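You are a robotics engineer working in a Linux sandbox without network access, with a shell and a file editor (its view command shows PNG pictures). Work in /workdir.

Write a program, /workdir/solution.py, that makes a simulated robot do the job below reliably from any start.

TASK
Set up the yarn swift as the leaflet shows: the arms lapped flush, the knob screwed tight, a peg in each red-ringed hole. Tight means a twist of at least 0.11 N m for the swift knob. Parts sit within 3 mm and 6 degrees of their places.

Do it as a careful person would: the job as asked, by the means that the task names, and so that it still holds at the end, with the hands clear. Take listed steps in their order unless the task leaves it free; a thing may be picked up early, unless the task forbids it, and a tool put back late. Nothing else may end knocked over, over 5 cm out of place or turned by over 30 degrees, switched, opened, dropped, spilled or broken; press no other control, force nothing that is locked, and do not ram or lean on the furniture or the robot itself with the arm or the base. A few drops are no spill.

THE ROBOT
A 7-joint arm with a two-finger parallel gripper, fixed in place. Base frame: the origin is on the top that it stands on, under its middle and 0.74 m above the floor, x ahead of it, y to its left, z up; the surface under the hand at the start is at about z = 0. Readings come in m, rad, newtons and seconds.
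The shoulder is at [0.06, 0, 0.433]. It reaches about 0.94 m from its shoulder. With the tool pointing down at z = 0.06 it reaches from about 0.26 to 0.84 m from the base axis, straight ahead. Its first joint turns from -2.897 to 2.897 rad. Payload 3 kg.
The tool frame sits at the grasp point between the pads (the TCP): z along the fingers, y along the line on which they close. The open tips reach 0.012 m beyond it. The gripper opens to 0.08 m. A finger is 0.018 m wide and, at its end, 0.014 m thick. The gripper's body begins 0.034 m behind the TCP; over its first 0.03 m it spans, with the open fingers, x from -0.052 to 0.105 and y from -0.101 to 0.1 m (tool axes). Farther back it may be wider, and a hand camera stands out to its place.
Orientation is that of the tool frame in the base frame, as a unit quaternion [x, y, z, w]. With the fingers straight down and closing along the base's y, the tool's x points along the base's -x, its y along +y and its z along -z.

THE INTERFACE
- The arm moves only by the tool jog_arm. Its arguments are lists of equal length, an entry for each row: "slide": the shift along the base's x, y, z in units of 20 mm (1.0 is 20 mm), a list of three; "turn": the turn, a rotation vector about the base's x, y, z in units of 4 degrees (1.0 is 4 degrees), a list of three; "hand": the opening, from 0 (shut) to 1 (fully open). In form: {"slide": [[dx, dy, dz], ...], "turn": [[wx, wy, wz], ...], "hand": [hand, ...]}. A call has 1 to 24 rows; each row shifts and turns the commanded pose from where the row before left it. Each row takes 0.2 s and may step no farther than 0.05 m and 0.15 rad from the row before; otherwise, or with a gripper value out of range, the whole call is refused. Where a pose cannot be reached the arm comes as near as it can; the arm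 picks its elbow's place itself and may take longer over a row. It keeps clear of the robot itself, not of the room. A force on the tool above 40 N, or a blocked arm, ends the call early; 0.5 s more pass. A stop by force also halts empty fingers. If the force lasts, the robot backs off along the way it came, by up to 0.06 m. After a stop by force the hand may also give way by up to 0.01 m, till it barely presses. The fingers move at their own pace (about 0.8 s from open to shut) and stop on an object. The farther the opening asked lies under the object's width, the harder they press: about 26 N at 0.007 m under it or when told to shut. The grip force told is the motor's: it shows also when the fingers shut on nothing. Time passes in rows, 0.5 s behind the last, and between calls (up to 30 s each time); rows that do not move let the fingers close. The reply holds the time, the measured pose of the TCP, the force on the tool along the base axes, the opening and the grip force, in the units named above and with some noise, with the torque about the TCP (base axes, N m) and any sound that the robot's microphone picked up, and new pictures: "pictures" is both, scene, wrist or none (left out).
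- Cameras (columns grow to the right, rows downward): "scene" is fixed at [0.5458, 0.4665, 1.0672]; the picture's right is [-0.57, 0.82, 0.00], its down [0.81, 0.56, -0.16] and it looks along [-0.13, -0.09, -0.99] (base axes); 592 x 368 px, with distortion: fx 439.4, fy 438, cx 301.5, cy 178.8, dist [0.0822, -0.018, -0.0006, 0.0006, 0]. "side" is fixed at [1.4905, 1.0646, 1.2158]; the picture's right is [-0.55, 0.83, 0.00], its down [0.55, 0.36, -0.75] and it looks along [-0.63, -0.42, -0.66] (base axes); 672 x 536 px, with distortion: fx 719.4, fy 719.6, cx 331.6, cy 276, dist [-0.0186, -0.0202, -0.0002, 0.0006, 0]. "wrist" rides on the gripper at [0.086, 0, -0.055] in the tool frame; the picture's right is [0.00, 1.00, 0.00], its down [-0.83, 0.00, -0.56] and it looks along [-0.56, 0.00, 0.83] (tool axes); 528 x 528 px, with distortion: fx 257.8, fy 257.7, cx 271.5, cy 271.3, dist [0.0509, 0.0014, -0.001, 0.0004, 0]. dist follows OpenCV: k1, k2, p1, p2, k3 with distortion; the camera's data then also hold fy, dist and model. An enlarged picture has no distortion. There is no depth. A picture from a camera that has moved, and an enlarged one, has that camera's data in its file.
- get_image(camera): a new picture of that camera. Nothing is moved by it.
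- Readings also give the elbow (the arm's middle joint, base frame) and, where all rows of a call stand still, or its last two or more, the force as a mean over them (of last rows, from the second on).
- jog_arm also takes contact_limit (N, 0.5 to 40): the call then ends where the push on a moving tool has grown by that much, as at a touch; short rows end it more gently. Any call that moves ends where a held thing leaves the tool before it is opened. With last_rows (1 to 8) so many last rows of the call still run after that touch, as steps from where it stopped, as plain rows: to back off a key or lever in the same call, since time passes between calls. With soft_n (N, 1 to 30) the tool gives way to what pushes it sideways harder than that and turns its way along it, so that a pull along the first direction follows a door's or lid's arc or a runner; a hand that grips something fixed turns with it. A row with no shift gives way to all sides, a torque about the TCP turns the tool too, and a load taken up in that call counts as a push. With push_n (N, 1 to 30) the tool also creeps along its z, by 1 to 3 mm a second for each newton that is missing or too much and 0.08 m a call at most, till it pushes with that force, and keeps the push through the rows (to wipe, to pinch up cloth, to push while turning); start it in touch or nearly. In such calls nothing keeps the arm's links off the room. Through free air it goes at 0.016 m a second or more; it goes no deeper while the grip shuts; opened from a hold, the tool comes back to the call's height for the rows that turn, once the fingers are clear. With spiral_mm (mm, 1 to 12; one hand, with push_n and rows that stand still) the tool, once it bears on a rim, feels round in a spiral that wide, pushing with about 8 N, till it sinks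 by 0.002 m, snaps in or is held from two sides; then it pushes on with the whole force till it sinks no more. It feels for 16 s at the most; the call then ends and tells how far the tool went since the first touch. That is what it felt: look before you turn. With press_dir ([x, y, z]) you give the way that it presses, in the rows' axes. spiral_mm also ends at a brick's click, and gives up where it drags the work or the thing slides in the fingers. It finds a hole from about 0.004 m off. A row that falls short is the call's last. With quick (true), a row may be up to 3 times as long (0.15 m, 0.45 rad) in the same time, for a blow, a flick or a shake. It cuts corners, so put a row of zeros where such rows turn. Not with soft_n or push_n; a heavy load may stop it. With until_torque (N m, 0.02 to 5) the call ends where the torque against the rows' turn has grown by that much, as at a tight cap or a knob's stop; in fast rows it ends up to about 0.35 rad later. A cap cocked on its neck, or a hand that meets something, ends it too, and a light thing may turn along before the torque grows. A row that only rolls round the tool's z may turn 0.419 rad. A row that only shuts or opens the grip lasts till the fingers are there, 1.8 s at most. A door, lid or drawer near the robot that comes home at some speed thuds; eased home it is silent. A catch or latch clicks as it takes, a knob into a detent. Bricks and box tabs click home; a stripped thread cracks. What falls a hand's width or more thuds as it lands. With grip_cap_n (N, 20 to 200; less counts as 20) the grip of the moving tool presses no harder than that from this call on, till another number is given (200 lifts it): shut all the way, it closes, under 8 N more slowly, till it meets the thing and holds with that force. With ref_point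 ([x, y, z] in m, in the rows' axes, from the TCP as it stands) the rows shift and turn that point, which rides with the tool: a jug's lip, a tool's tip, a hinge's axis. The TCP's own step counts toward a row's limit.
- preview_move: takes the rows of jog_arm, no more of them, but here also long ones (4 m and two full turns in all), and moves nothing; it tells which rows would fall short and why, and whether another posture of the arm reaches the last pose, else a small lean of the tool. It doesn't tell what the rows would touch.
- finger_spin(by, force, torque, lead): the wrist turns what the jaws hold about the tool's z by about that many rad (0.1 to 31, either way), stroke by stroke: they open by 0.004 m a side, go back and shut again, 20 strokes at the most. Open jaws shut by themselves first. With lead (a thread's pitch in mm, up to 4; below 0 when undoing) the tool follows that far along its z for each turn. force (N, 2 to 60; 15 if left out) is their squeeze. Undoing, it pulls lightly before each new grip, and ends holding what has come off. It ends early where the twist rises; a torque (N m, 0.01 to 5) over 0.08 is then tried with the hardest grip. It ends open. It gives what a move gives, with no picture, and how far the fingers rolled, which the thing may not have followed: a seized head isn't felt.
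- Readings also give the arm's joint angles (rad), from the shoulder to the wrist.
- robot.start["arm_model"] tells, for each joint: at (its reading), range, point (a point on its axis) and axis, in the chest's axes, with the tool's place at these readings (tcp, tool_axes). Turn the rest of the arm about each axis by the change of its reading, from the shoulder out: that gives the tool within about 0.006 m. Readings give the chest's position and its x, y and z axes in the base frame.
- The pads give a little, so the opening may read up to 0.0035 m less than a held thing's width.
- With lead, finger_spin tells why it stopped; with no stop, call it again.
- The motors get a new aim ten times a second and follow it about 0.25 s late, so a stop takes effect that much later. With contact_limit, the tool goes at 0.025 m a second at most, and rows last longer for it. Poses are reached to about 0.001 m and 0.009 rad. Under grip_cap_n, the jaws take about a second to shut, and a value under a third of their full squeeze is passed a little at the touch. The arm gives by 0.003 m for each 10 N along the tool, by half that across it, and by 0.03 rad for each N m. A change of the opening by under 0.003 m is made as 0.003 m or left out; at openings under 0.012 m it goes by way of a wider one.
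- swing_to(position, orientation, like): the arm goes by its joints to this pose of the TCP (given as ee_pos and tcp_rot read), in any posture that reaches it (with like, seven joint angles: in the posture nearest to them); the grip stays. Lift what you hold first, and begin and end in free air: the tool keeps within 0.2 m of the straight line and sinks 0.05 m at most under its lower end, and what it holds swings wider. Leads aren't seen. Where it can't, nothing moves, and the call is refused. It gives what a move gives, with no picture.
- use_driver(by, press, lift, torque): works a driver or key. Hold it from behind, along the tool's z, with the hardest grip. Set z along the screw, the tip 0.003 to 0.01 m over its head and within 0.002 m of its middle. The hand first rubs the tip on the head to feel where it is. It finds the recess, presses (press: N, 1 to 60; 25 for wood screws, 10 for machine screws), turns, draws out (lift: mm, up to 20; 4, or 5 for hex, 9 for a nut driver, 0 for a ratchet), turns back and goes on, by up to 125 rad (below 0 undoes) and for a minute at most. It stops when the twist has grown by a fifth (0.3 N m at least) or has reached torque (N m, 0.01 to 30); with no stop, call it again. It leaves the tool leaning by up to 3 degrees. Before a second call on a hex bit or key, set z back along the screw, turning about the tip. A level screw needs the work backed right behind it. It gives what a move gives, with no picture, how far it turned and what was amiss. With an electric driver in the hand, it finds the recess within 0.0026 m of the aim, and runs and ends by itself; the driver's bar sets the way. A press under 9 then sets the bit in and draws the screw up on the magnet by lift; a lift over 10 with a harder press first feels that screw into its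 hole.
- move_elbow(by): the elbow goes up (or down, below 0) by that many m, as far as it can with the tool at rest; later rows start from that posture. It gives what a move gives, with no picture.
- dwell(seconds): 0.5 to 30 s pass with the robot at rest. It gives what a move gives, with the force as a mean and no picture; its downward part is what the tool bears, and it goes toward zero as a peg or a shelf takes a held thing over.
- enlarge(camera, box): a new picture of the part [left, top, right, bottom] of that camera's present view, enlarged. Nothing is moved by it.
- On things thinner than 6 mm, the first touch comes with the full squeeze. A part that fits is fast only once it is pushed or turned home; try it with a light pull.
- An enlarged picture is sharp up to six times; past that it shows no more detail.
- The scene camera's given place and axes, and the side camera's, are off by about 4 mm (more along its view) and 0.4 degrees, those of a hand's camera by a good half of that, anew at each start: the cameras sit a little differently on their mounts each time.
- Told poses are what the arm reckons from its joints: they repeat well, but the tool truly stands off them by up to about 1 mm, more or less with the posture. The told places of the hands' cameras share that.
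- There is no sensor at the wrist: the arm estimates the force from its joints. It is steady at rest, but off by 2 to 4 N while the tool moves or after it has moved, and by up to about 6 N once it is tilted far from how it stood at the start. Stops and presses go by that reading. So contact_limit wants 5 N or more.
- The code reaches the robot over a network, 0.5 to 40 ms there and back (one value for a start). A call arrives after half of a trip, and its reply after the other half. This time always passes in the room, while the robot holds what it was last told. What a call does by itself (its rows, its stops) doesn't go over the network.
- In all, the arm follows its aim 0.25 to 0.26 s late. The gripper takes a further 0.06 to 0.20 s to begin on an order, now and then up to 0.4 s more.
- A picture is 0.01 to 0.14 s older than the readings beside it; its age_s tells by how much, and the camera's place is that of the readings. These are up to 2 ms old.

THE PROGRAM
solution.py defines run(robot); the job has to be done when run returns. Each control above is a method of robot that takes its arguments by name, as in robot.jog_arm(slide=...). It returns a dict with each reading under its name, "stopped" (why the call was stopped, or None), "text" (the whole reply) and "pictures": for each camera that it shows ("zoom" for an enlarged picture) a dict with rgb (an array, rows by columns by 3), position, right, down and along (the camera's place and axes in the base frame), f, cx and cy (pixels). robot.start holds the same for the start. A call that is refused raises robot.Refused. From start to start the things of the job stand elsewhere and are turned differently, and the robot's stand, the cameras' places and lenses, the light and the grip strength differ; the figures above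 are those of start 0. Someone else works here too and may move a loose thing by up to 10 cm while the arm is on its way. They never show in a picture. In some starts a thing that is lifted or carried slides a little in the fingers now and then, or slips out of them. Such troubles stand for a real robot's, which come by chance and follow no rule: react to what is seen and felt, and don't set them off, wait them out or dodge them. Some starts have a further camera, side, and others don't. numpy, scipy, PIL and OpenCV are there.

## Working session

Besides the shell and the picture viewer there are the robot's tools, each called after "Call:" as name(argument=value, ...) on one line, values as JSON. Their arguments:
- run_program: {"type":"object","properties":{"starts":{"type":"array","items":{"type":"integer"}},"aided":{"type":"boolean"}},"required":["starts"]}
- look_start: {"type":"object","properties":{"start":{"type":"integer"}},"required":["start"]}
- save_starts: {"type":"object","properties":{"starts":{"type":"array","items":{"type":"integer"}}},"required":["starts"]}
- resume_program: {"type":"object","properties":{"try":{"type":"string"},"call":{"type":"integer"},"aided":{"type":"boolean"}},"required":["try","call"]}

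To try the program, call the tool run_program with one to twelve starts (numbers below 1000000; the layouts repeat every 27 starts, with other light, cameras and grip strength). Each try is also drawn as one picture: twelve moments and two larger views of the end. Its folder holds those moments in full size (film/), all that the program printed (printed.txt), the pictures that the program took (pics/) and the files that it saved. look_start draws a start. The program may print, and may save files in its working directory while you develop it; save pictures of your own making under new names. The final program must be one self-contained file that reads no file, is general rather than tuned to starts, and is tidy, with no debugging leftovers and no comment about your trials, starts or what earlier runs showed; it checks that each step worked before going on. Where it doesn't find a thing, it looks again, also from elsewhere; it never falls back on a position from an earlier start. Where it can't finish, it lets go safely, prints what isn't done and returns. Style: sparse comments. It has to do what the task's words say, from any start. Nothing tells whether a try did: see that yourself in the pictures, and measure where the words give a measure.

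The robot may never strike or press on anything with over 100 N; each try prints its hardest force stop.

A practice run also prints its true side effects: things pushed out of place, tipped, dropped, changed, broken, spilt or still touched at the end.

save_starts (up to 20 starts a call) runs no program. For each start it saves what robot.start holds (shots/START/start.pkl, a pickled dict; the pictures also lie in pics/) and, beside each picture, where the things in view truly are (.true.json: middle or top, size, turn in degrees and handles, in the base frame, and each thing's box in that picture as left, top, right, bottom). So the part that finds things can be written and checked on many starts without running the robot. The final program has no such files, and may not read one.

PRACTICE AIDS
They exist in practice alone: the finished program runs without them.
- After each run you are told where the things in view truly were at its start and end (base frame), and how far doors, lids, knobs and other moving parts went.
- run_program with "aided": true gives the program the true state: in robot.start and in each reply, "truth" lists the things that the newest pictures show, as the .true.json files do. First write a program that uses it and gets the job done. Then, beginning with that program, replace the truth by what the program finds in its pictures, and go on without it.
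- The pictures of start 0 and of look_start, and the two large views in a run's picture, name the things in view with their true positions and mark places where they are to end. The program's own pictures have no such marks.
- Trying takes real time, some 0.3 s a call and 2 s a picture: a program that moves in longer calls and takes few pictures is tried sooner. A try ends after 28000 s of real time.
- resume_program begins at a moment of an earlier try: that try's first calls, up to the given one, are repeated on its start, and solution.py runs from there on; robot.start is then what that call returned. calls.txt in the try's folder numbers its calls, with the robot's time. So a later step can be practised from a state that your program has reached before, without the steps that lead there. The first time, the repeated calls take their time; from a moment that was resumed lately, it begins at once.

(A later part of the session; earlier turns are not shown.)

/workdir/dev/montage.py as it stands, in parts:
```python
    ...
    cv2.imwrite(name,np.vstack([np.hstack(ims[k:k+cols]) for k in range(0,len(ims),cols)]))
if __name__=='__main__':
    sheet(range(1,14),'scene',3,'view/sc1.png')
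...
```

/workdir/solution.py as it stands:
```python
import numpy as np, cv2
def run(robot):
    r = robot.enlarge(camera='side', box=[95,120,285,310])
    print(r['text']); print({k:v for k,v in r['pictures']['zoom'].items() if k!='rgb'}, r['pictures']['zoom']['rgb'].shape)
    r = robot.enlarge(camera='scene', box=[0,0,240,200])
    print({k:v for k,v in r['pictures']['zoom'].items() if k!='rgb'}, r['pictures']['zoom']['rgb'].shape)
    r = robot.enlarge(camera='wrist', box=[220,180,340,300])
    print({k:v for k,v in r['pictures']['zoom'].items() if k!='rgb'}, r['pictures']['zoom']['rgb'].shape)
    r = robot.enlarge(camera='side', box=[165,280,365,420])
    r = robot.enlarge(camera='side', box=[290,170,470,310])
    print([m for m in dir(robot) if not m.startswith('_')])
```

Call:
run_program(starts=[0], aided=true)

```text
start 0: the program ran to its end; ended at 0 s after 5 calls; force stops 0; side effects: none; picture: runs/003_start0/film.png
truly, at the start (base frame, m): swift foot middle [0.271, 0.42, 0.041], turned -177.0 degrees; thrust ring middle [0.298, 0.211, 0.005], turned 130.0 degrees; swift arm middle [0.558, 0.277, 0.009], turned 110.0 degrees; swift arm middle [0.714, 0.339, 0.009], turned -76.0 degrees; yarn peg middle [0.207, 0.3, 0.057], turned -180.0 degrees; yarn peg middle [0.162, 0.3, 0.057], turned -180.0 degrees; yarn peg middle [0.117, 0.3, 0.057], turned -180.0 degrees; yarn peg middle [0.072, 0.3, 0.057], turned -180.0 degrees; swift knob middle [0.075, 0.481, 0.014], turned 54.0 degrees; lantern cane middle [-0.12, 0.417, 0.047], turned -180.0 degrees; lantern cane middle [-0.12, 0.379, 0.047], turned -180.0 degrees; lantern cane middle [-0.12, 0.455, 0.047], turned -180.0 degrees; lantern cane middle [-0.12, 0.341, 0.047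], turned -180.0 degrees; lantern cane middle [-0.12, 0.303, 0.047], turned -180.0 degrees; lantern cane middle [-0.12, 0.265, 0.047], turned -180.0 degrees
truly, at the end (base frame, m): swift foot middle [0.271, 0.42, 0.041], turned -177.0 degrees; thrust ring middle [0.298, 0.211, 0.005], turned 130.0 degrees; swift arm middle [0.558, 0.277, 0.009], turned 110.0 degrees; swift arm middle [0.714, 0.339, 0.009], turned -76.0 degrees; yarn peg middle [0.207, 0.3, 0.057], turned -180.0 degrees; yarn peg middle [0.162, 0.3, 0.057], turned -180.0 degrees; yarn peg middle [0.117, 0.3, 0.057], turned -180.0 degrees; yarn peg middle [0.072, 0.3, 0.057], turned -180.0 degrees; swift knob middle [0.075, 0.481, 0.014], turned 54.0 degrees; lantern cane middle [-0.12, 0.417, 0.047], turned -180.0 degrees; lantern cane middle [-0.12, 0.379, 0.047], turned -180.0 degrees; lantern cane middle [-0.12, 0.455, 0.047], turned -180.0 degrees; lantern cane middle [-0.12, 0.341, 0.047], turned -180.0 degrees; lantern cane middle [-0.12, 0.303, 0.047], turned -180.0 degrees; lantern cane middle [-0.12, 0.265, 0.047], turned -180.0 degrees
2.82 times; it has an f, cx and cy of its own
{'position': array([1.4905, 1.0646, 1.2158]), 'right': array([-0.5519,  0.8339,  0.    ]), 'down': array([ 0.5487,  0.3632, -0.753 ]), 'along': array([-0.6279, -0.4156, -0.658 ]), 'f': 2029.0, 'cx': 736.6, 'cy': 441.3, 'age_s': 0.126} (538, 672, 3)
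{'position': array([0.5458, 0.4665, 1.0672]), 'right': array([-0.5705,  0.8213,  0.    ]), 'down': array([ 0.8113,  0.5636, -0.1556]), 'along': array([-0.1278, -0.0888, -0.9878]), 'f': 828.4, 'cx': 564.4, 'cy': 333.1, 'age_s': 0.124} (373, 592, 3)
{'position': array([0.0968, 0.4104, 0.3774]), 'right': array([-0.0026,  1.    , -0.0032]), 'down': array([0.827 , 0.0039, 0.5622]), 'along': array([ 0.5622, -0.0011, -0.827 ]), 'f': 1138.5, 'cx': 226.7, 'cy': 400.7, 'age_s': 0.117} (528, 528, 3)
['Refused', 'start']
```

```bash
cd /workdir; ls -R runs; cat runs/003_start0/printed.txt runs/003_start0/calls.txt; python3 - <<'E'
import pickle,os,json,numpy as np
for i in range(40):
    th={}
    for c in ['scene','side','wrist']:
        f=f'/workdir/shots/{i}/pics/000_{c}.true.json'
        if os.path.exists(f):
            for t in json.load(open(f))['things']:
                th[(t['name'],tuple(t['centre']))]=t
    if not th: continue
    s=''
    for (n,c),t in th.items():
        if 'lantern' in n: continue
        if n=='yarn peg':
            s+=f' p({c[0]:.2f},{c[1]:.2f})'
        elif n=='swift arm':
            s+=f' A({c[0]:.2f},{c[1]:.2f} r{np.hypot(c[0],c[1]):.2f} y{t["yaw"]:.0f} t{t["tilt"]})'
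        else: s+=f' {n.split()[-1]}({c[0]:.2f},{c[1]:.2f},{c[2]:.3f} r{np.hypot(c[0],c[1]):.2f} t{t["tilt"]})'
    print(i,s)
E
```

```text
runs:
003_start0

runs/003_start0:
calls.txt
film
film.png
pics
printed.txt
solution.py

runs/003_start0/film:
00_0s.png
01_0s.png
02_0s.png
03_0s.png
04_0s.png
05_0s.png
06_0s.png
07_0s.png
08_0s.png
09_0s.png
10_0s.png
11_0s.png

runs/003_start0/pics:
000_scene.json
000_scene.png
000_side.json
000_side.png
000_wrist.json
000_wrist.png
001_zoom.json
001_zoom.png
002_zoom.json
002_zoom.png
003_zoom.json
003_zoom.png
004_zoom.json
004_zoom.png
005_zoom.json
005_zoom.png
2.82 times; it has an f, cx and cy of its own
{'position': array([1.4905, 1.0646, 1.2158]), 'right': array([-0.5519,  0.8339,  0.    ]), 'down': array([ 0.5487,  0.3632, -0.753 ]), 'along': array([-0.6279, -0.4156, -0.658 ]), 'f': 2029.0, 'cx': 736.6, 'cy': 441.3, 'age_s': 0.126} (538, 672, 3)
{'position': array([0.5458, 0.4665, 1.0672]), 'right': array([-0.5705,  0.8213,  0.    ]), 'down': array([ 0.8113,  0.5636, -0.1556]), 'along': array([-0.1278, -0.0888, -0.9878]), 'f': 828.4, 'cx': 564.4, 'cy': 333.1, 'age_s': 0.124} (373, 592, 3)
{'position': array([0.0968, 0.4104, 0.3774]), 'right': array([-0.0026,  1.    , -0.0032]), 'down': array([0.827 , 0.0039, 0.5622]), 'along': array([ 0.5622, -0.0011, -0.827 ]), 'f': 1138.5, 'cx': 226.7, 'cy': 400.7, 'age_s': 0.117} (528, 528, 3)
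['Refused', 'start']
1 0.1 s enlarge
2 0.1 s enlarge
3 0.1 s enlarge
4 0.2 s enlarge
5 0.2 s enlarge
0  foot(0.27,0.42,0.041 r0.50 t0) ring(0.30,0.21,0.005 r0.37 t0) A(0.56,0.28 r0.62 y110 t0) A(0.71,0.34 r0.79 y-76 t180) p(0.21,0.30) p(0.16,0.30) p(0.12,0.30) p(0.07,0.30) knob(0.07,0.48,0.014 r0.49 t0)
1  foot(0.56,0.07,0.041 r0.57 t0) ring(0.65,0.33,0.005 r0.73 t0) A(0.35,-0.09 r0.36 y123 t0) A(0.27,-0.19 r0.33 y147 t180) p(0.63,0.21) p(0.66,0.24) p(0.69,0.27) p(0.73,0.30) knob(0.72,0.17,0.014 r0.74 t0)
2  foot(0.65,0.04,0.041 r0.65 t0) ring(0.47,-0.15,0.005 r0.49 t0) A(0.69,-0.21 r0.72 y28 t0) A(0.78,-0.39 r0.87 y-114 t180) p(0.43,0.07) p(0.40,0.10) p(0.37,0.13) p(0.33,0.16) knob(0.49,-0.04,0.014 r0.49 t0)
3  foot(0.48,0.02,0.041 r0.48 t0) ring(0.70,0.03,0.005 r0.70 t0) A(0.36,-0.18 r0.40 y-31 t0) A(0.23,-0.25 r0.34 y140 t180) p(0.63,0.14) p(0.66,0.17) p(0.69,0.20) p(0.73,0.23) knob(0.69,-0.06,0.014 r0.69 t0) leaflet(0.32,0.27,0.133 r0.42 t0)
4  foot(0.36,0.36,0.041 r0.51 t0) ring(0.35,0.20,0.005 r0.40 t0) A(0.63,0.32 r0.71 y63 t0) A(0.82,0.33 r0.88 y-83 t180) p(0.21,0.30) p(0.16,0.30) p(0.12,0.30) p(0.07,0.30) knob(0.41,0.50,0.014 r0.64 t0)
6  foot(0.56,0.13,0.041 r0.58 t0) ring(0.73,0.04,0.005 r0.74 t0) A(0.66,-0.18 r0.68 y80 t0) A(0.74,-0.36 r0.83 y-146 t180) p(0.43,0.07) p(0.40,0.10) p(0.37,0.13) p(0.33,0.16) knob(0.50,-0.08,0.014 r0.51 t0)
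8  foot(0.41,-0.33,0.041 r0.53 t0) ring(0.22,-0.24,0.005 r0.33 t0) A(0.33,-0.57 r0.66 y17 t0) A(0.32,-0.70 r0.76 y175 t180) p(0.30,-0.11) p(0.30,-0.06) p(0.30,-0.02) p(0.30,0.03) knob(0.25,0.08,0.014 r0.27 t0) nut(0.28,0.31,0.009 r0.42 t0)
11  foot(0.36,-0.17,0.041 r0.40 t0) ring(0.67,0.01,0.005 r0.67 t0) A(0.14,-0.28 r0.31 y-38 t0) A(0.26,-0.27 r0.37 y133 t180) p(0.63,0.14) p(0.66,0.17) p(0.69,0.20) p(0.73,0.23) knob(0.82,0.12,0.014 r0.82 t0)
12  foot(0.60,-0.10,0.041 r0.61 t0) ring(0.47,0.12,0.005 r0.49 t0) A(0.39,-0.14 r0.41 y112 t0) A(0.23,-0.28 r0.36 y149 t180) p(0.63,0.14) p(0.66,0.17) p(0.69,0.20) p(0.73,0.23) knob(0.78,0.10,0.014 r0.78 t0) leaflet(0.31,0.25,0.133 r0.40 t0) geranium(0.11,0.54,0.110 r0.55 t0)
13  foot(0.44,-0.39,0.041 r0.59 t0) ring(0.28,-0.10,0.005 r0.30 t0) A(0.38,-0.66 r0.76 y-16 t0) A(0.27,-0.80 r0.84 y-176 t180) p(0.35,-0.26) p(0.35,-0.21) p(0.35,-0.17) p(0.35,-0.12) knob(0.47,-0.09,0.014 r0.48 t0) leaflet(0.05,-0.46,0.133 r0.46 t0)
14  foot(0.27,0.36,0.041 r0.45 t0) ring(0.41,0.39,0.005 r0.56 t0) A(0.30,0.17 r0.34 y-171 t0) A(0.32,0.04 r0.32 y-174 t180) p(0.30,0.59) p(0.30,0.64) p(0.30,0.68) p(0.30,0.73) knob(0.41,0.65,0.014 r0.77 t0) leaflet(0.03,0.46,0.133 r0.46 t0)
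15  foot(0.39,0.36,0.041 r0.53 t0) ring(0.24,0.42,0.005 r0.48 t0) A(0.64,0.34 r0.73 y109 t0) A(0.80,0.28 r0.85 y-77 t180) p(0.21,0.30) p(0.16,0.30) p(0.12,0.30) p(0.07,0.30) knob(0.11,0.38,0.014 r0.40 t0) nut(-0.21,0.28,0.009 r0.35 t0)
16  foot(0.54,-0.08,0.041 r0.54 t0) ring(0.51,0.09,0.005 r0.52 t0) A(0.74,-0.23 r0.77 y-152 t0) A(0.77,-0.39 r0.86 y-129 t180) p(0.43,0.07) p(0.40,0.10) p(0.37,0.13) p(0.33,0.16) knob(0.37,-0.01,0.014 r0.37 t0) leaflet(0.38,-0.32,0.133 r0.49 t0)
18  foot(0.44,0.38,0.041 r0.59 t0) ring(0.39,0.20,0.005 r0.44 t0) A(0.68,0.34 r0.76 y-73 t0) A(0.81,0.26 r0.86 y-86 t180) p(0.21,0.30) p(0.16,0.30) p(0.12,0.30) p(0.07,0.30) knob(0.26,0.39,0.014 r0.47 t0) leaflet(0.44,-0.00,0.133 r0.44 t0)
19  foot(0.70,-0.10,0.041 r0.71 t0) ring(0.61,0.05,0.005 r0.61 t0) A(0.69,-0.31 r0.76 y-139 t0) A(0.82,-0.33 r0.88 y-135 t180) p(0.43,0.07) p(0.40,0.10) p(0.37,0.13) p(0.33,0.16) knob(0.49,-0.02,0.014 r0.49 t0)
20  foot(0.49,0.23,0.041 r0.54 t0) ring(0.50,0.41,0.005 r0.65 t0) A(0.30,0.31 r0.43 y80 t0) A(0.32,-0.02 r0.32 y-158 t180) p(0.35,0.54) p(0.35,0.59) p(0.35,0.63) p(0.35,0.68) knob(0.47,0.69,0.014 r0.84 t0)
21  foot(0.47,-0.06,0.041 r0.47 t0) ring(0.39,0.19,0.005 r0.43 t0) A(0.65,-0.19 r0.68 y33 t0) A(0.75,-0.37 r0.83 y-141 t180) p(0.36,0.07) p(0.33,0.10) p(0.29,0.13) p(0.26,0.16) knob(0.27,-0.03,0.014 r0.27 t0)
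22  foot(0.33,0.25,0.041 r0.42 t0) ring(0.50,0.28,0.005 r0.57 t0) A(0.65,0.31 r0.72 y-112 t0) A(0.79,0.28 r0.83 y-89 t180) p(0.21,0.30) p(0.16,0.30) p(0.12,0.30) p(0.07,0.30) knob(0.38,0.40,0.014 r0.55 t0) leaflet(0.44,-0.02,0.133 r0.44 t0)
23  foot(0.23,0.46,0.041 r0.51 t0) ring(0.38,0.33,0.005 r0.50 t0) A(0.30,0.18 r0.35 y-162 t0) A(0.33,-0.02 r0.33 y174 t180) p(0.30,0.59) p(0.30,0.64) p(0.30,0.68) p(0.30,0.73) knob(0.49,0.72,0.014 r0.87 t0)
24  foot(0.28,-0.34,0.041 r0.44 t0) ring(0.65,-0.43,0.005 r0.78 t0) A(0.11,-0.31 r0.33 y-96 t0) A(-0.01,-0.34 r0.34 y101 t180) p(0.59,-0.30) p(0.64,-0.30) p(0.68,-0.30) p(0.73,-0.30) knob(0.72,-0.44,0.014 r0.85 t0) leaflet(0.38,-0.03,0.133 r0.39 t0) geranium(0.51,0.35,0.110 r0.62 t0)
25  foot(0.41,-0.14,0.041 r0.44 t0) ring(0.60,-0.01,0.005 r0.60 t0) A(0.65,-0.28 r0.71 y-113 t0) A(0.77,-0.38 r0.86 y-127 t180) p(0.32,0.03) p(0.29,0.06) p(0.26,0.09) p(0.23,0.12) knob(0.31,0.26,0.014 r0.40 t0)
26  foot(0.44,0.35,0.041 r0.57 t0) ring(0.57,0.45,0.005 r0.73 t0) A(0.38,0.15 r0.41 y2 t0) A(0.32,0.01 r0.32 y169 t180) p(0.35,0.54) p(0.35,0.59) p(0.35,0.63) p(0.35,0.68) knob(0.47,0.54,0.014 r0.71 t0) leaflet(0.14,0.44,0.133 r0.46 t0) geranium(-0.30,0.46,0.110 r0.55 t0)
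27  foot(0.27,0.42,0.041 r0.50 t0) ring(0.30,0.21,0.005 r0.37 t0) A(0.56,0.28 r0.62 y110 t0) A(0.71,0.34 r0.79 y-76 t180) p(0.21,0.30) p(0.16,0.30) p(0.12,0.30) p(0.07,0.30) knob(0.07,0.48,0.014 r0.49 t0) leaflet(0.46,-0.05,0.133 r0.46 t0)
28  foot(0.56,0.07,0.041 r0.57 t0) ring(0.65,0.33,0.005 r0.73 t0) A(0.35,-0.09 r0.36 y123 t0) A(0.27,-0.19 r0.33 y147 t180) p(0.63,0.21) p(0.66,0.24) p(0.69,0.27) p(0.73,0.30) knob(0.72,0.17,0.014 r0.74 t0) leaflet(0.29,0.32,0.133 r0.44 t0) geranium(0.11,0.61,0.110 r0.62 t0)
29  foot(0.65,0.04,0.041 r0.65 t0) ring(0.47,-0.15,0.005 r0.49 t0) A(0.69,-0.21 r0.72 y28 t0) A(0.78,-0.39 r0.87 y-114 t180) p(0.43,0.07) p(0.40,0.10) p(0.37,0.13) p(0.33,0.16) knob(0.49,-0.04,0.014 r0.49 t0) leaflet(0.36,-0.33,0.133 r0.49 t0) geranium(0.03,-0.45,0.110 r0.45 t0)
30  foot(0.48,0.02,0.041 r0.48 t0) ring(0.70,0.03,0.005 r0.70 t0) A(0.36,-0.18 r0.40 y-31 t0) A(0.23,-0.25 r0.34 y140 t180) p(0.63,0.14) p(0.66,0.17) p(0.69,0.20) p(0.73,0.23) knob(0.69,-0.06,0.014 r0.69 t0) leaflet(0.32,0.27,0.133 r0.42 t0) geranium(0.11,0.54,0.110 r0.55 t0)
31  foot(0.36,0.36,0.041 r0.51 t0) ring(0.35,0.20,0.005 r0.40 t0) A(0.63,0.32 r0.71 y63 t0) A(0.82,0.33 r0.88 y-83 t180) p(0.21,0.30) p(0.16,0.30) p(0.12,0.30) p(0.07,0.30) knob(0.41,0.50,0.014 r0.64 t0) leaflet(0.46,0.02,0.133 r0.46 t0)
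33  foot(0.56,0.13,0.041 r0.58 t0) ring(0.73,0.04,0.005 r0.74 t0) A(0.66,-0.18 r0.68 y80 t0) A(0.74,-0.36 r0.83 y-146 t180) p(0.43,0.07) p(0.40,0.10) p(0.37,0.13) p(0.33,0.16) knob(0.50,-0.08,0.014 r0.51 t0) leaflet(0.36,-0.32,0.133 r0.48 t0)
34  foot(0.55,0.22,0.041 r0.59 t0) ring(0.03,0.40,0.005 r0.40 t0) A(0.53,0.44 r0.69 y-166 t0) A(0.82,0.28 r0.86 y-97 t180) p(0.21,0.30) p(0.16,0.30) p(0.12,0.30) p(0.07,0.30) knob(0.37,0.28,0.014 r0.46 t0) nut(-0.21,0.28,0.009 r0.35 t0)
35  foot(0.41,-0.33,0.041 r0.53 t0) ring(0.22,-0.24,0.005 r0.33 t0) A(0.33,-0.57 r0.66 y17 t0) A(0.32,-0.70 r0.76 y175 t180) p(0.30,-0.11) p(0.30,-0.06) p(0.30,-0.02) p(0.30,0.03) knob(0.25,0.08,0.014 r0.27 t0) leaflet(-0.02,-0.45,0.133 r0.45 t0)
38  foot(0.36,-0.17,0.041 r0.40 t0) ring(0.67,0.01,0.005 r0.67 t0) A(0.14,-0.28 r0.31 y-38 t0) A(0.26,-0.27 r0.37 y133 t180) p(0.63,0.14) p(0.66,0.17) p(0.69,0.20) p(0.73,0.23) knob(0.82,0.12,0.014 r0.82 t0) leaflet(0.33,0.28,0.133 r0.43 t0)
39  foot(0.60,-0.10,0.041 r0.61 t0) ring(0.47,0.12,0.005 r0.49 t0) A(0.39,-0.14 r0.41 y112 t0) A(0.23,-0.28 r0.36 y149 t180) p(0.63,0.14) p(0.66,0.17) p(0.69,0.20) p(0.73,0.23) knob(0.78,0.10,0.014 r0.78 t0)
```

```bash
cd /workdir; python3 - <<'E'
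import cv2,numpy as np
d='runs/003_start0/pics/'
a=cv2.imread(d+'001_zoom.png'); a=cv2.resize(a,None,fx=2,fy=2,interpolation=cv2.INTER_CUBIC); cv2.imwrite('view/a.png',a)
ims=[cv2.imread(d+f'00{i}_zoom.png') for i in (2,3,4,5)]
W=672;H=540
c=np.zeros((2*H,2*W,3),np.uint8)
for k,im in enumerate(ims):
    c[(k//2)*H:(k//2)*H+im.shape[0],(k%2)*W:(k%2)*W+im.shape[1]]=im[:H,:W]
cv2.imwrite('view/b.png',c)
E
```

```text
(no output)
```

View /workdir/view/a.png

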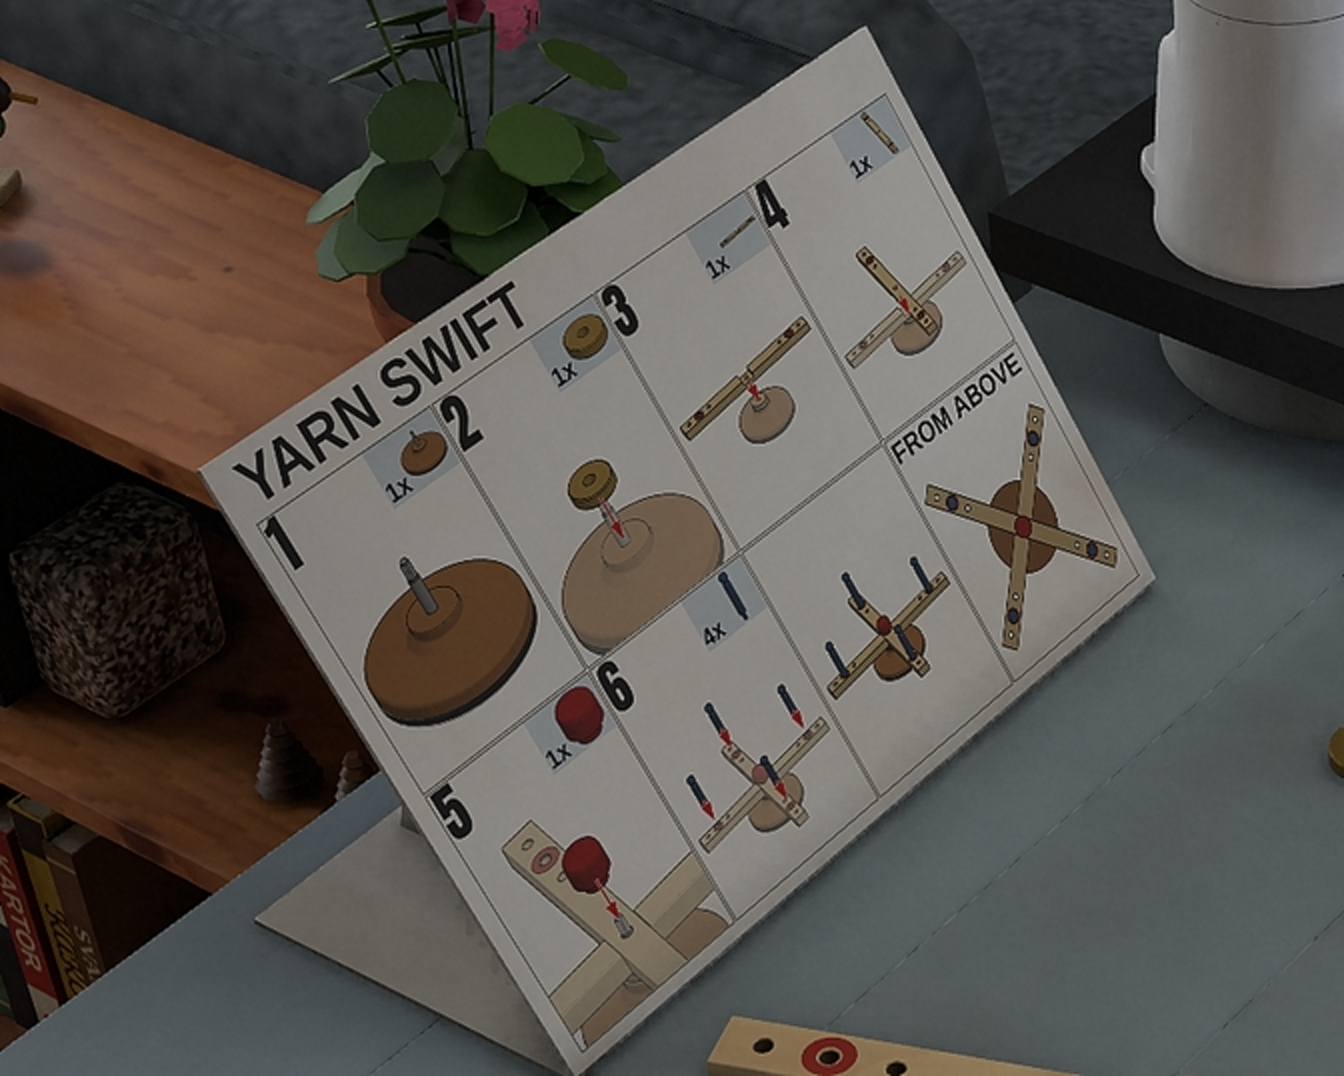

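View /workdir/view/b.png

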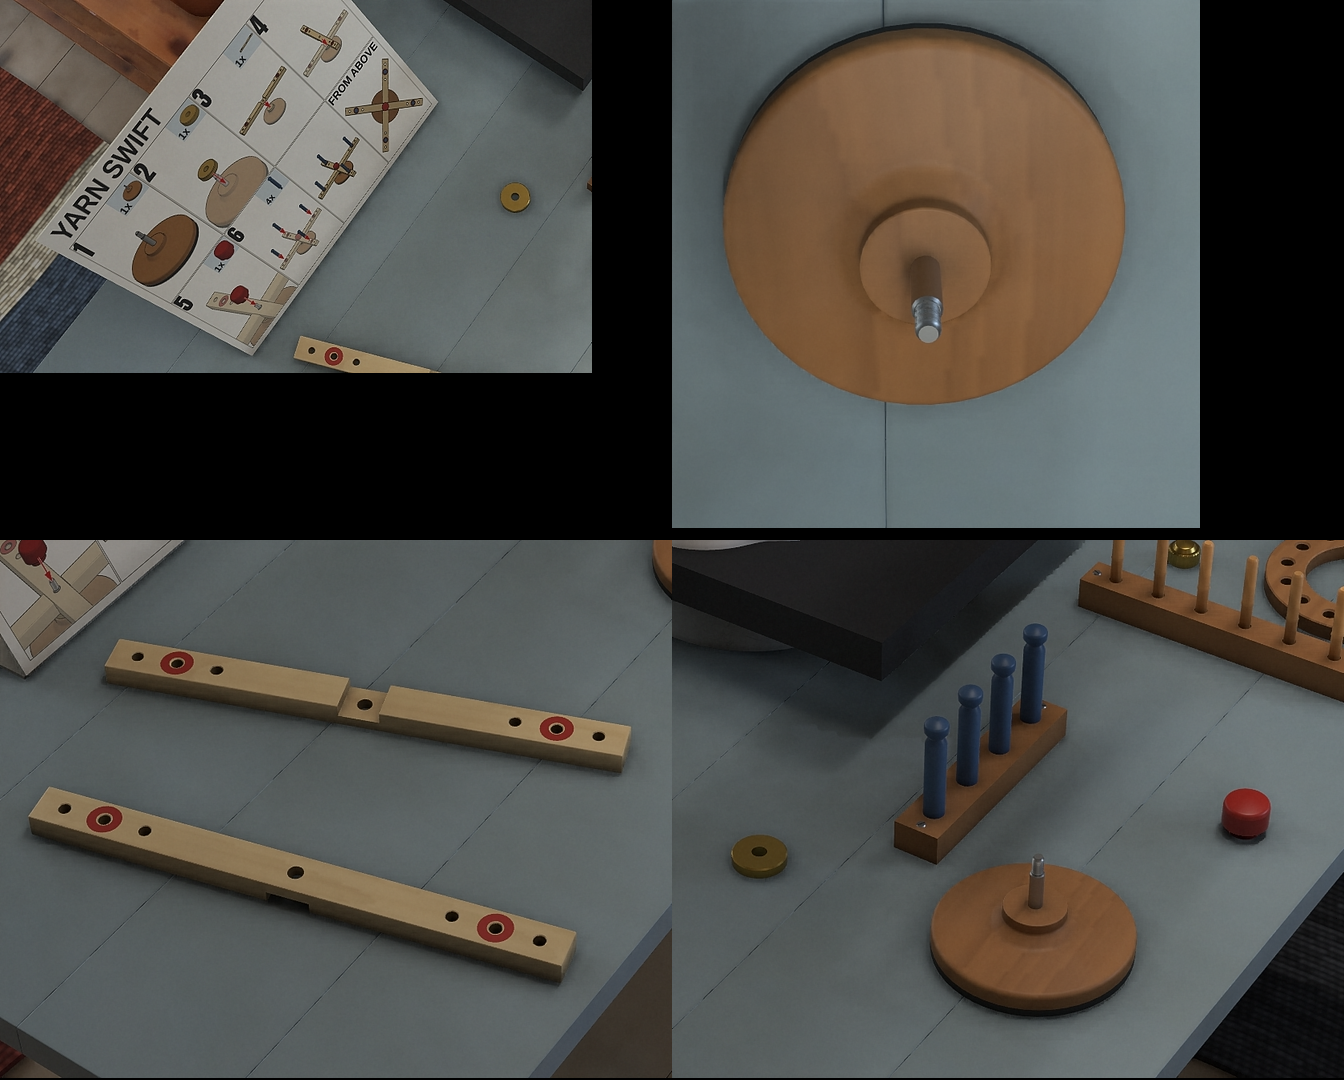

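```bash
cd /workdir; cat > dev/lib0.py <<'E'
import numpy as np, cv2, pickle
from scipy.spatial.transform import Rotation as Rot
np.set_printoptions(precision=4, suppress=True, linewidth=160)
def down(yaw, tilt=0., az=0.):
    c,s=np.cos(yaw),np.sin(yaw)
    R=np.array([[-c,-s,0],[-s,c,0],[0,0,-1.]])
    return Rot.from_rotvec(tilt*np.array([np.sin(az),-np.cos(az),0])).as_matrix()@R
CAM_P=np.array([0.086,0,-0.0553]); a_=np.radians(34.25)
CAM_R=np.array([[0,1,0],[-np.cos(a_),0,-np.sin(a_)],[-np.sin(a_),0,np.cos(a_)]]).T
class Bot:
    def __init__(s,robot):
        s.r=robot; s.last=robot.start; s.hand=min(1,robot.start['opening']/0.08); s.log=[]
    @property
    def p(s): return np.array(s.last['ee_pos'])
    @property
    def R(s): return Rot.from_quat(s.last['tcp_rot']).as_matrix()
    def show(s,tag=''):
        l=s.last
        print(tag,'t',l['t'],'p',l['ee_pos'],'q',l['tcp_rot'],'F',l['wrist_force'],'T',l['torque'],'op',l['opening'],l['finger_force'],'stop',l['stopped'])
        extra=[x for x in l['text'].split('\n') if x.split(':')[0] not in ('t','ee_pos','tcp_rot','wrist_force','torque','opening','finger_force','joint angles','elbow','chest position','chest axes')]
        if extra: print('   ',extra)
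    def jog(s,sl,tu=None,**kw):
        sl=np.array(sl,float).reshape(-1,3); tu=np.zeros_like(sl) if tu is None else np.array(tu,float).reshape(-1,3)
        s.last=s.r.jog_arm(slide=(sl/0.02).tolist(),turn=(tu/np.radians(4)).tolist(),hand=[float(s.hand)]*len(sl),**kw)
        return s.last
    def move(s,p,R=None,step=0.04,turn=None,fine=False,**kw):
        d=np.array(p)-s.p
        w=np.zeros(3) if R is None else Rot.from_matrix(R@s.R.T).as_rotvec()
        if turn is not None: w=np.array([0,0,turn])
        n=int(max(1,np.ceil(np.linalg.norm(d)/step),np.ceil(np.linalg.norm(w)/0.13)))
        k=n
        while k>0:
            m=min(k,22); k-=m
            z=[[0,0,0]]*(0 if k else 2)
            s.jog([d/n]*m+z,[w/n]*m+z,**kw)
            if s.last['stopped']: s.show('STOP'); return False
        if fine: s.move(p,R)
        return True
    def goto(s,p,yaw,**kw):
        az=lambda p: np.arctan2(p[1],p[0]-0.06)
        rel=(yaw-az(p)+2.3)%(2*np.pi)-2.3
        q7=s.last['joint angles'][6]
        y0=np.arctan2(-s.R[0,1],s.R[1,1]); rel0=(y0-az(s.p)+2.3)%(2*np.pi)-2.3
        s.move(p,turn=(az(p)+rel)-(az(s.p)+rel0))
        s.move(p,down(yaw),**kw)
    def grip(s,w,**kw):
        s.hand=w/0.08; s.jog([[0,0,0]]*6,**kw)
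    def cam(s):
        return s.p+s.R@CAM_P, s.R@CAM_R
    def pic(s,cam,tag=''):
        r=s.r.get_image(camera=cam); s.log.append((tag,r['pictures'][cam],{k:v for k,v in s.last.items() if k!='pictures'})); return r
    def zoom(s,P,rad,tag='',cam='wrist'):
        if cam=='wrist':
            c,R=s.cam(); f,cx,cy=257.8,271.5,271.3; W,H=528,528; k1=0.0509
        else:
            d=s.r.start['pictures'][cam]; c=d['position']; R=np.array([d['right'],d['down'],d['along']]).T; f,cx,cy=d['f'],d['cx'],d['cy']; H,W=d['rgb'].shape[:2]; k1=d['dist'][0]
        v=R.T@(np.array(P)-c); x=v[:2]/v[2]; x=x*(1+k1*x@x); u=x*f+[cx,cy]; h=max(44,f*rad/v[2])
        box=[int(max(0,u[0]-h)),int(max(0,u[1]-h)),int(min(W,u[0]+h)),int(min(H,u[1]+h))]
        r=s.r.enlarge(camera=cam,box=box); s.log.append((tag,r['pictures']['zoom'],{k:v for k,v in s.last.items() if k!='pictures'})); return r
    def save(s): pickle.dump(s.log,open('log.pkl','wb'))
def truth(st,name): 
    return [t for t in st['truth'] if t['name']==name]
E
cat > dev/e1.py <<'E'
def run(robot):
    b=Bot(robot)
    print(type(robot.start['truth']), str(robot.start['truth'])[:600])
    F=np.array([0.271,0.42,0])
    for yaw in [0,1.0,2.1,3.1,4.2]:
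        b.goto([F[0],F[1],0.16],yaw); b.show('foot'); print(b.last['joint angles'])
        b.pic('wrist','footw'); b.zoom(F+[0,0,0.03],0.08,'foot'); b.zoom(F+[0,0,0.06],0.03,'spindle')
    b.zoom(b.p+[0,0,0.08],0.2,'hand','side'); b.zoom(b.p+[0,0,0.08],0.2,'hand','scene')
    b.grip(0); b.pic('wrist','shut'); b.zoom(b.p,0.025,'shut'); b.grip(0.04); b.pic('wrist','half'); b.zoom(b.p,0.04,'half'); b.grip(0.08)
    b.goto([F[0],F[1],0.18],0.0)
    b.zoom(b.p+[0,0,0.08],0.2,'hand','side')
    b.goto([F[0]-0.08,F[1]+0.02,0.16],-0.3); b.zoom(F+[0,0,0.06],0.03,'spindle2')
    K=np.array([0.075,0.481,0.014])
    b.goto([0.15,0.481,0.16],np.pi); b.goto([0.13,0.481,0.06],np.pi); b.zoom(K,0.03,'knob'); b.goto([0.15,0.481,0.2],np.pi)
    P=np.array([0.207,0.3,0.06])
    b.goto([0.3,0.3,0.2],np.pi); b.goto([0.27,0.3,0.15],np.pi); b.zoom(P,0.05,'peg')
    b.goto([0.298,0.211,0.2],0.6); b.goto([0.298,0.211,0.15],0.6);b.zoom([0.298,0.211,0.005],0.03,'ring')
    A=np.array([0.558,0.277,0.018]); u=np.array([np.cos(np.radians(110)),np.sin(np.radians(110)),0])
    b.goto([0.558,0.277,0.2],np.radians(110)); b.pic('wrist','armw')
    b.goto([0.558,0.277,0.07],np.radians(110)); b.zoom(A,0.03,'armc')
    b.goto(A+u*0.14+[0,0,0.05],np.radians(110)); b.zoom(A+u*0.14,0.05,'arme')
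    b.goto([0.5,0.277,0.3],np.radians(20)); b.pic('wrist','armw2'); b.pic('scene','sc')
    print(robot.preview_move(slide=[[20,0,-14]],turn=[[0,0,0]],hand=[1]))
    b.save()
E
cat dev/lib0.py dev/e1.py > solution.py
```

```text
(no output)
```

Call:
run_program(starts=[0], aided=true)

```text
start 0: the program ran to its end; ended at 81 s after 73 calls; force stops 0; side effects: none; picture: runs/004_start0/film.png
truly, at the start (base frame, m): swift foot middle [0.271, 0.42, 0.041], turned -177.0 degrees; thrust ring middle [0.298, 0.211, 0.005], turned 130.0 degrees; swift arm middle [0.558, 0.277, 0.009], turned 110.0 degrees; swift arm middle [0.714, 0.339, 0.009], turned -76.0 degrees; yarn peg middle [0.207, 0.3, 0.057], turned -180.0 degrees; yarn peg middle [0.162, 0.3, 0.057], turned -180.0 degrees; yarn peg middle [0.117, 0.3, 0.057], turned -180.0 degrees; yarn peg middle [0.072, 0.3, 0.057], turned -180.0 degrees; swift knob middle [0.075, 0.481, 0.014], turned 54.0 degrees; lantern cane middle [-0.12, 0.417, 0.047], turned -180.0 degrees; lantern cane middle [-0.12, 0.379, 0.047], turned -180.0 degrees; lantern cane middle [-0.12, 0.455, 0.047], turned -180.0 degrees; lantern cane middle [-0.12, 0.341, 0.047], turned -180.0 degrees; lantern cane middle [-0.12, 0.303, 0.047], turned -180.0 degrees; lantern cane middle [-0.12, 0.265, 0.047], turned -180.0 degrees
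truly, at the end (base frame, m): swift foot middle [0.271, 0.42, 0.041], turned -177.0 degrees; thrust ring middle [0.298, 0.211, 0.005], turned 130.0 degrees; swift arm middle [0.558, 0.277, 0.009], turned 110.0 degrees; swift arm middle [0.714, 0.339, 0.009], turned -76.0 degrees; yarn peg middle [0.207, 0.3, 0.057], turned -180.0 degrees; yarn peg middle [0.162, 0.3, 0.057], turned -180.0 degrees; yarn peg middle [0.117, 0.3, 0.057], turned -180.0 degrees; yarn peg middle [0.072, 0.3, 0.057], turned -180.0 degrees; swift knob middle [0.075, 0.481, 0.014], turned 54.0 degrees; leaflet middle [0.459, -0.046, 0.133], turned -179.0 degrees
 T [-0.09, 0.08, 0.01] op 0.0799 0.0 stop None
    ['mean force: [0.47, 0.7, -0.32]', "joints allow a turn about the tool's z of: [3.84, -3.491]"]
[0.686, 0.363, 0.36, 2.468, -0.374, 0.358, -0.726]
foot t 14.8 p [0.271, 0.4198, 0.1599] q [1.0, -0.019, 0.0, -0.003] F [1.1, 0.1, 0.0] T [0.04, 0.13, 0.03] op 0.0799 0.1 stop None
    ['mean force: [1.13, 0.07, -0.07]', "joints allow a turn about the tool's z of: [4.712, -2.443]"]
[0.463, 0.407, 0.552, 2.457, -0.576, 0.386, -1.585]
foot t 18.9 p [0.2708, 0.4201, 0.1599] q [0.864, 0.504, 0.001, -0.002] F [-0.5, -1.1, -0.7] T [0.03, -0.08, 0.07] op 0.0799 0.0 stop None
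    ['mean force: [-0.52, -1.0, -0.67]', "joints allow a turn about the tool's z of: [5.934, -1.396]"]
[0.262, 0.478, 0.731, 2.435, -0.771, 0.452, -2.545]
{'stopped': None, 'text': 'would fall short: row 1 (row 1: the arm is stretched; short by 0.118 m and 0.0 rad; no clear posture reaches the last pose from here)', 'would fall short': 'row 1 (row 1: the arm is stretched; short by 0.118 m and 0.0 rad; no clear posture reaches the last pose from here)', 'truth': [{'name': 'swift foot', 'centre': [0.271, 0.42, 0.041], 'size': [0.14, 0.14, 0.082], 'yaw': -177.0, 'tilt': 0, 'foot_top_z': [0.0, 0.082]}, {'name': 'thrust ring', 'centre': [0.298, 0.211, 0.005], 'size': [0.04, 0.04, 0.009], 'yaw': 130.0, 'tilt': 0, 'foot_top_z': [0.0, 0.009]}, {'name': 'swift arm', 'centre': [0.558, 0.277, 0.009], 'size': [0.38, 0.03, 0.018], 'yaw': 110.0, 'tilt': 0, 'foot_top_z': [0.0, 0.018]}, {'name': 'swift arm', 'centre': [0.714, 0.339, 0.009], 'size': [0.38, 0.03, 0.018], 'yaw': -76.0, 'tilt': 180, 'foot_top_z': [0.0, 0.018]}, {'name': 'yarn peg', 'centre': [0.207, 0.3, 0.057], 'size': [0.018, 0.018, 0.096], 'yaw': -180.0, 'tilt': 0, 'foot_top_z': [0.009, 0.105]}, {'name': 'yarn peg', 'centre': [0.162, 0.3, 0.057], 'size': [0.018, 0.018, 0.096], 'yaw': -180.0, 'tilt': 0, 'foot_top_z': [0.009, 0.105]}, {'name': 'yarn peg', 'centre': [0.117, 0.3, 0.057], 'size': [0.018, 0.018, 0.096], 'yaw': -180.0, 'tilt': 0, 'foot_top_z': [0.009, 0.105]}, {'name': 'yarn peg', 'centre': [0.072, 0.3, 0.057], 'size': [0.018, 0.018, 0.096], 'yaw': -180.0, 'tilt': 0, 'foot_top_z': [0.009, 0.105]}, {'name': 'swift knob', 'centre': [0.075, 0.481, 0.014], 'size': [0.034, 0.034, 0.027], 'yaw': 54.0, 'tilt': 0, 'foot_top_z': [0.0, 0.027]}, {'name': 'leaflet', 'centre': [0.459, -0.046, 0.133], 'size': [0.42, 0.193, 0.265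], 'yaw': -179.0, 'tilt': 0, 'foot_top_z': [0.0, 0.265]}], 'pictures': {}}
```

```bash
cd /workdir; ls runs/004_start0; head -c 2500 runs/004_start0/printed.txt | tail -c 1700; cat > dev/sheet.py <<'E'
import sys,cv2,numpy as np,pickle
def sheet(ims,cols,name,size=440,labels=None):
    out=[]
    for k,im in enumerate(ims):
        s=size/max(im.shape[:2]); im=cv2.resize(im,None,fx=s,fy=s,interpolation=cv2.INTER_AREA if s<1 else cv2.INTER_CUBIC)
        c=np.zeros((size,size,3),np.uint8); c[:min(size,im.shape[0]),:min(size,im.shape[1])]=im[:size,:size]
        if labels: cv2.putText(c,str(labels[k]),(4,16),0,0.55,(0,255,255),1,cv2.LINE_AA)
        out.append(c)
    while len(out)%cols: out.append(np.zeros_like(out[0]))
    cv2.imwrite(name,np.vstack([np.hstack(out[k:k+cols]) for k in range(0,len(out),cols)]))
if __name__=='__main__':
    import glob,os
    run=sys.argv[1]; ids=[]
    for a in sys.argv[2].split(','):
        if '-' in a: x,y=a.split('-'); ids+=range(int(x),int(y)+1)
        else: ids.append(int(a))
    cols=int(sys.argv[3]); size=int(sys.argv[4])
    fs=[f for i in ids for f in sorted(glob.glob(f'{run}/pics/{i:03d}_*.png'))]
    sheet([cv2.imread(f) for f in fs],cols,'view/s.png',size,[os.path.basename(f)[:-4] for f in fs])
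E
ls runs/004_start0/pics/*.png | xargs -n1 basename | tr '\n' ' '; python3 dev/sheet.py runs/004_start0 1-3,16-31 5 380
```

```text
calls.txt
film
film.png
log.pkl
pics
printed.txt
solution.py
low a turn about the tool's z of: [1.745, -5.585]"]
[1.129, 0.332, -0.021, 2.484, 0.021, 0.326, 1.087]
foot t 7.0 p [0.2716, 0.4202, 0.1596] q [-0.478, 0.878, -0.002, 0.001] F [0.9, -1.2, -0.8] T [0.16, 0.13, -0.15] op 0.0799 0.1 stop None
    ['mean force: [0.83, -1.1, -0.75]', "joints allow a turn about the tool's z of: [2.618, -4.538]"]
[0.909, 0.342, 0.166, 2.478, -0.183, 0.333, 0.243]
foot t 11.0 p [0.2711, 0.4202, 0.1598] q [0.868, -0.496, 0.001, 0.002] F [0.4, 0.6, -0.4] T [-0.09, 0.08, 0.01] op 0.0799 0.0 stop None
    ['mean force: [0.47, 0.7, -0.32]', "joints allow a turn about the tool's z of: [3.84, -3.491]"]
[0.686, 0.363, 0.36, 2.468, -0.374, 0.358, -0.726]
foot t 14.8 p [0.271, 0.4198, 0.1599] q [1.0, -0.019, 0.0, -0.003] F [1.1, 0.1, 0.0] T [0.04, 0.13, 0.03] op 0.0799 0.1 stop None
    ['mean force: [1.13, 0.07, -0.07]', "joints allow a turn about the tool's z of: [4.712, -2.443]"]
[0.463, 0.407, 0.552, 2.457, -0.576, 0.386, -1.585]
foot t 18.9 p [0.2708, 0.4201, 0.1599] q [0.864, 0.504, 0.001, -0.002] F [-0.5, -1.1, -0.7] T [0.03, -0.08, 0.07] op 0.0799 0.0 stop None
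    ['mean force: [-0.52, -1.0, -0.67]', "joints allow a turn about the tool's z of: [5.934, -1.396]"]
[0.262, 0.478, 0.731, 2.435, -0.771, 0.452, -2.545]
{'stopped': None, 'text': 'would fall short: row 1 (row 1: the arm is stretched; short by 0.118 m and 0.0 rad; no clear posture reaches the last pose from here)', 'would fall short': 'row 1 (row 1: the arm is stretched; short by 0.118 m and 0.0 rad; no clear posture reaches the last pose from here)', 'truth': [{'name': 'swift foot', 'centre': [0.271, 0.42, 0.041], 'size': [0.14, 0.14, 0.082], 'yaw': -177.0, 'tilt': 0, 'foot_top_z': [0.0, 0000_scene.png 000_side.png 000_wrist.png 003_wrist.png 004_zoom.png 005_zoom.png 009_wrist.png 010_zoom.png 011_zoom.png 015_wrist.png 016_zoom.png 017_zoom.png 020_wrist.png 021_zoom.png 022_zoom.png 026_wrist.png 027_zoom.png 028_zoom.png 029_zoom.png 030_zoom.png 032_wrist.png 033_zoom.png 036_wrist.png 037_zoom.png 043_zoom.png 047_zoom.png 055_zoom.png 063_zoom.png 069_zoom.png 073_wrist.png 076_zoom.png 080_zoom.png 084_wrist.png 085_scene.png 
```

View /workdir/view/s.png

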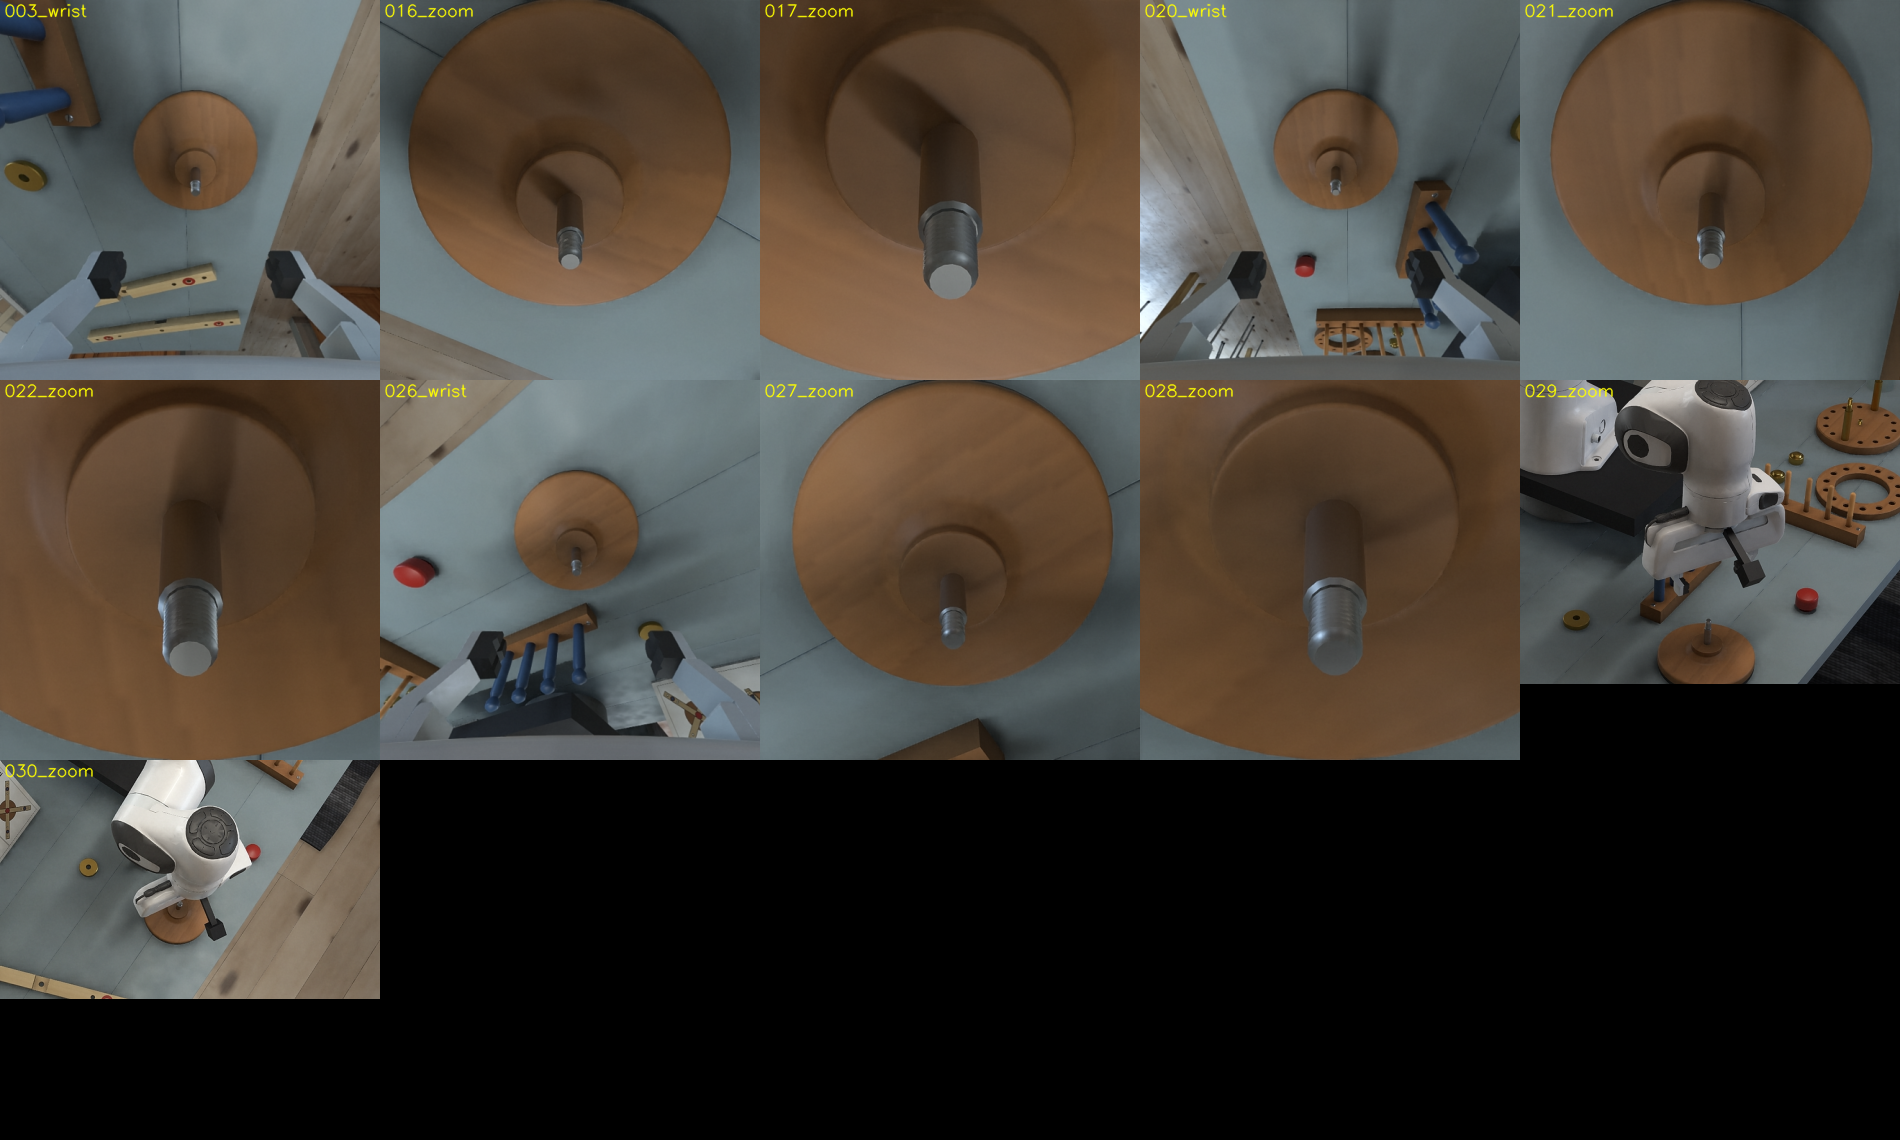

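```bash
cd /workdir; python3 dev/sheet.py runs/004_start0 32,33,37,43,55,63,69,73,76,80,84,85 4 450
```

```text
(no output)
```

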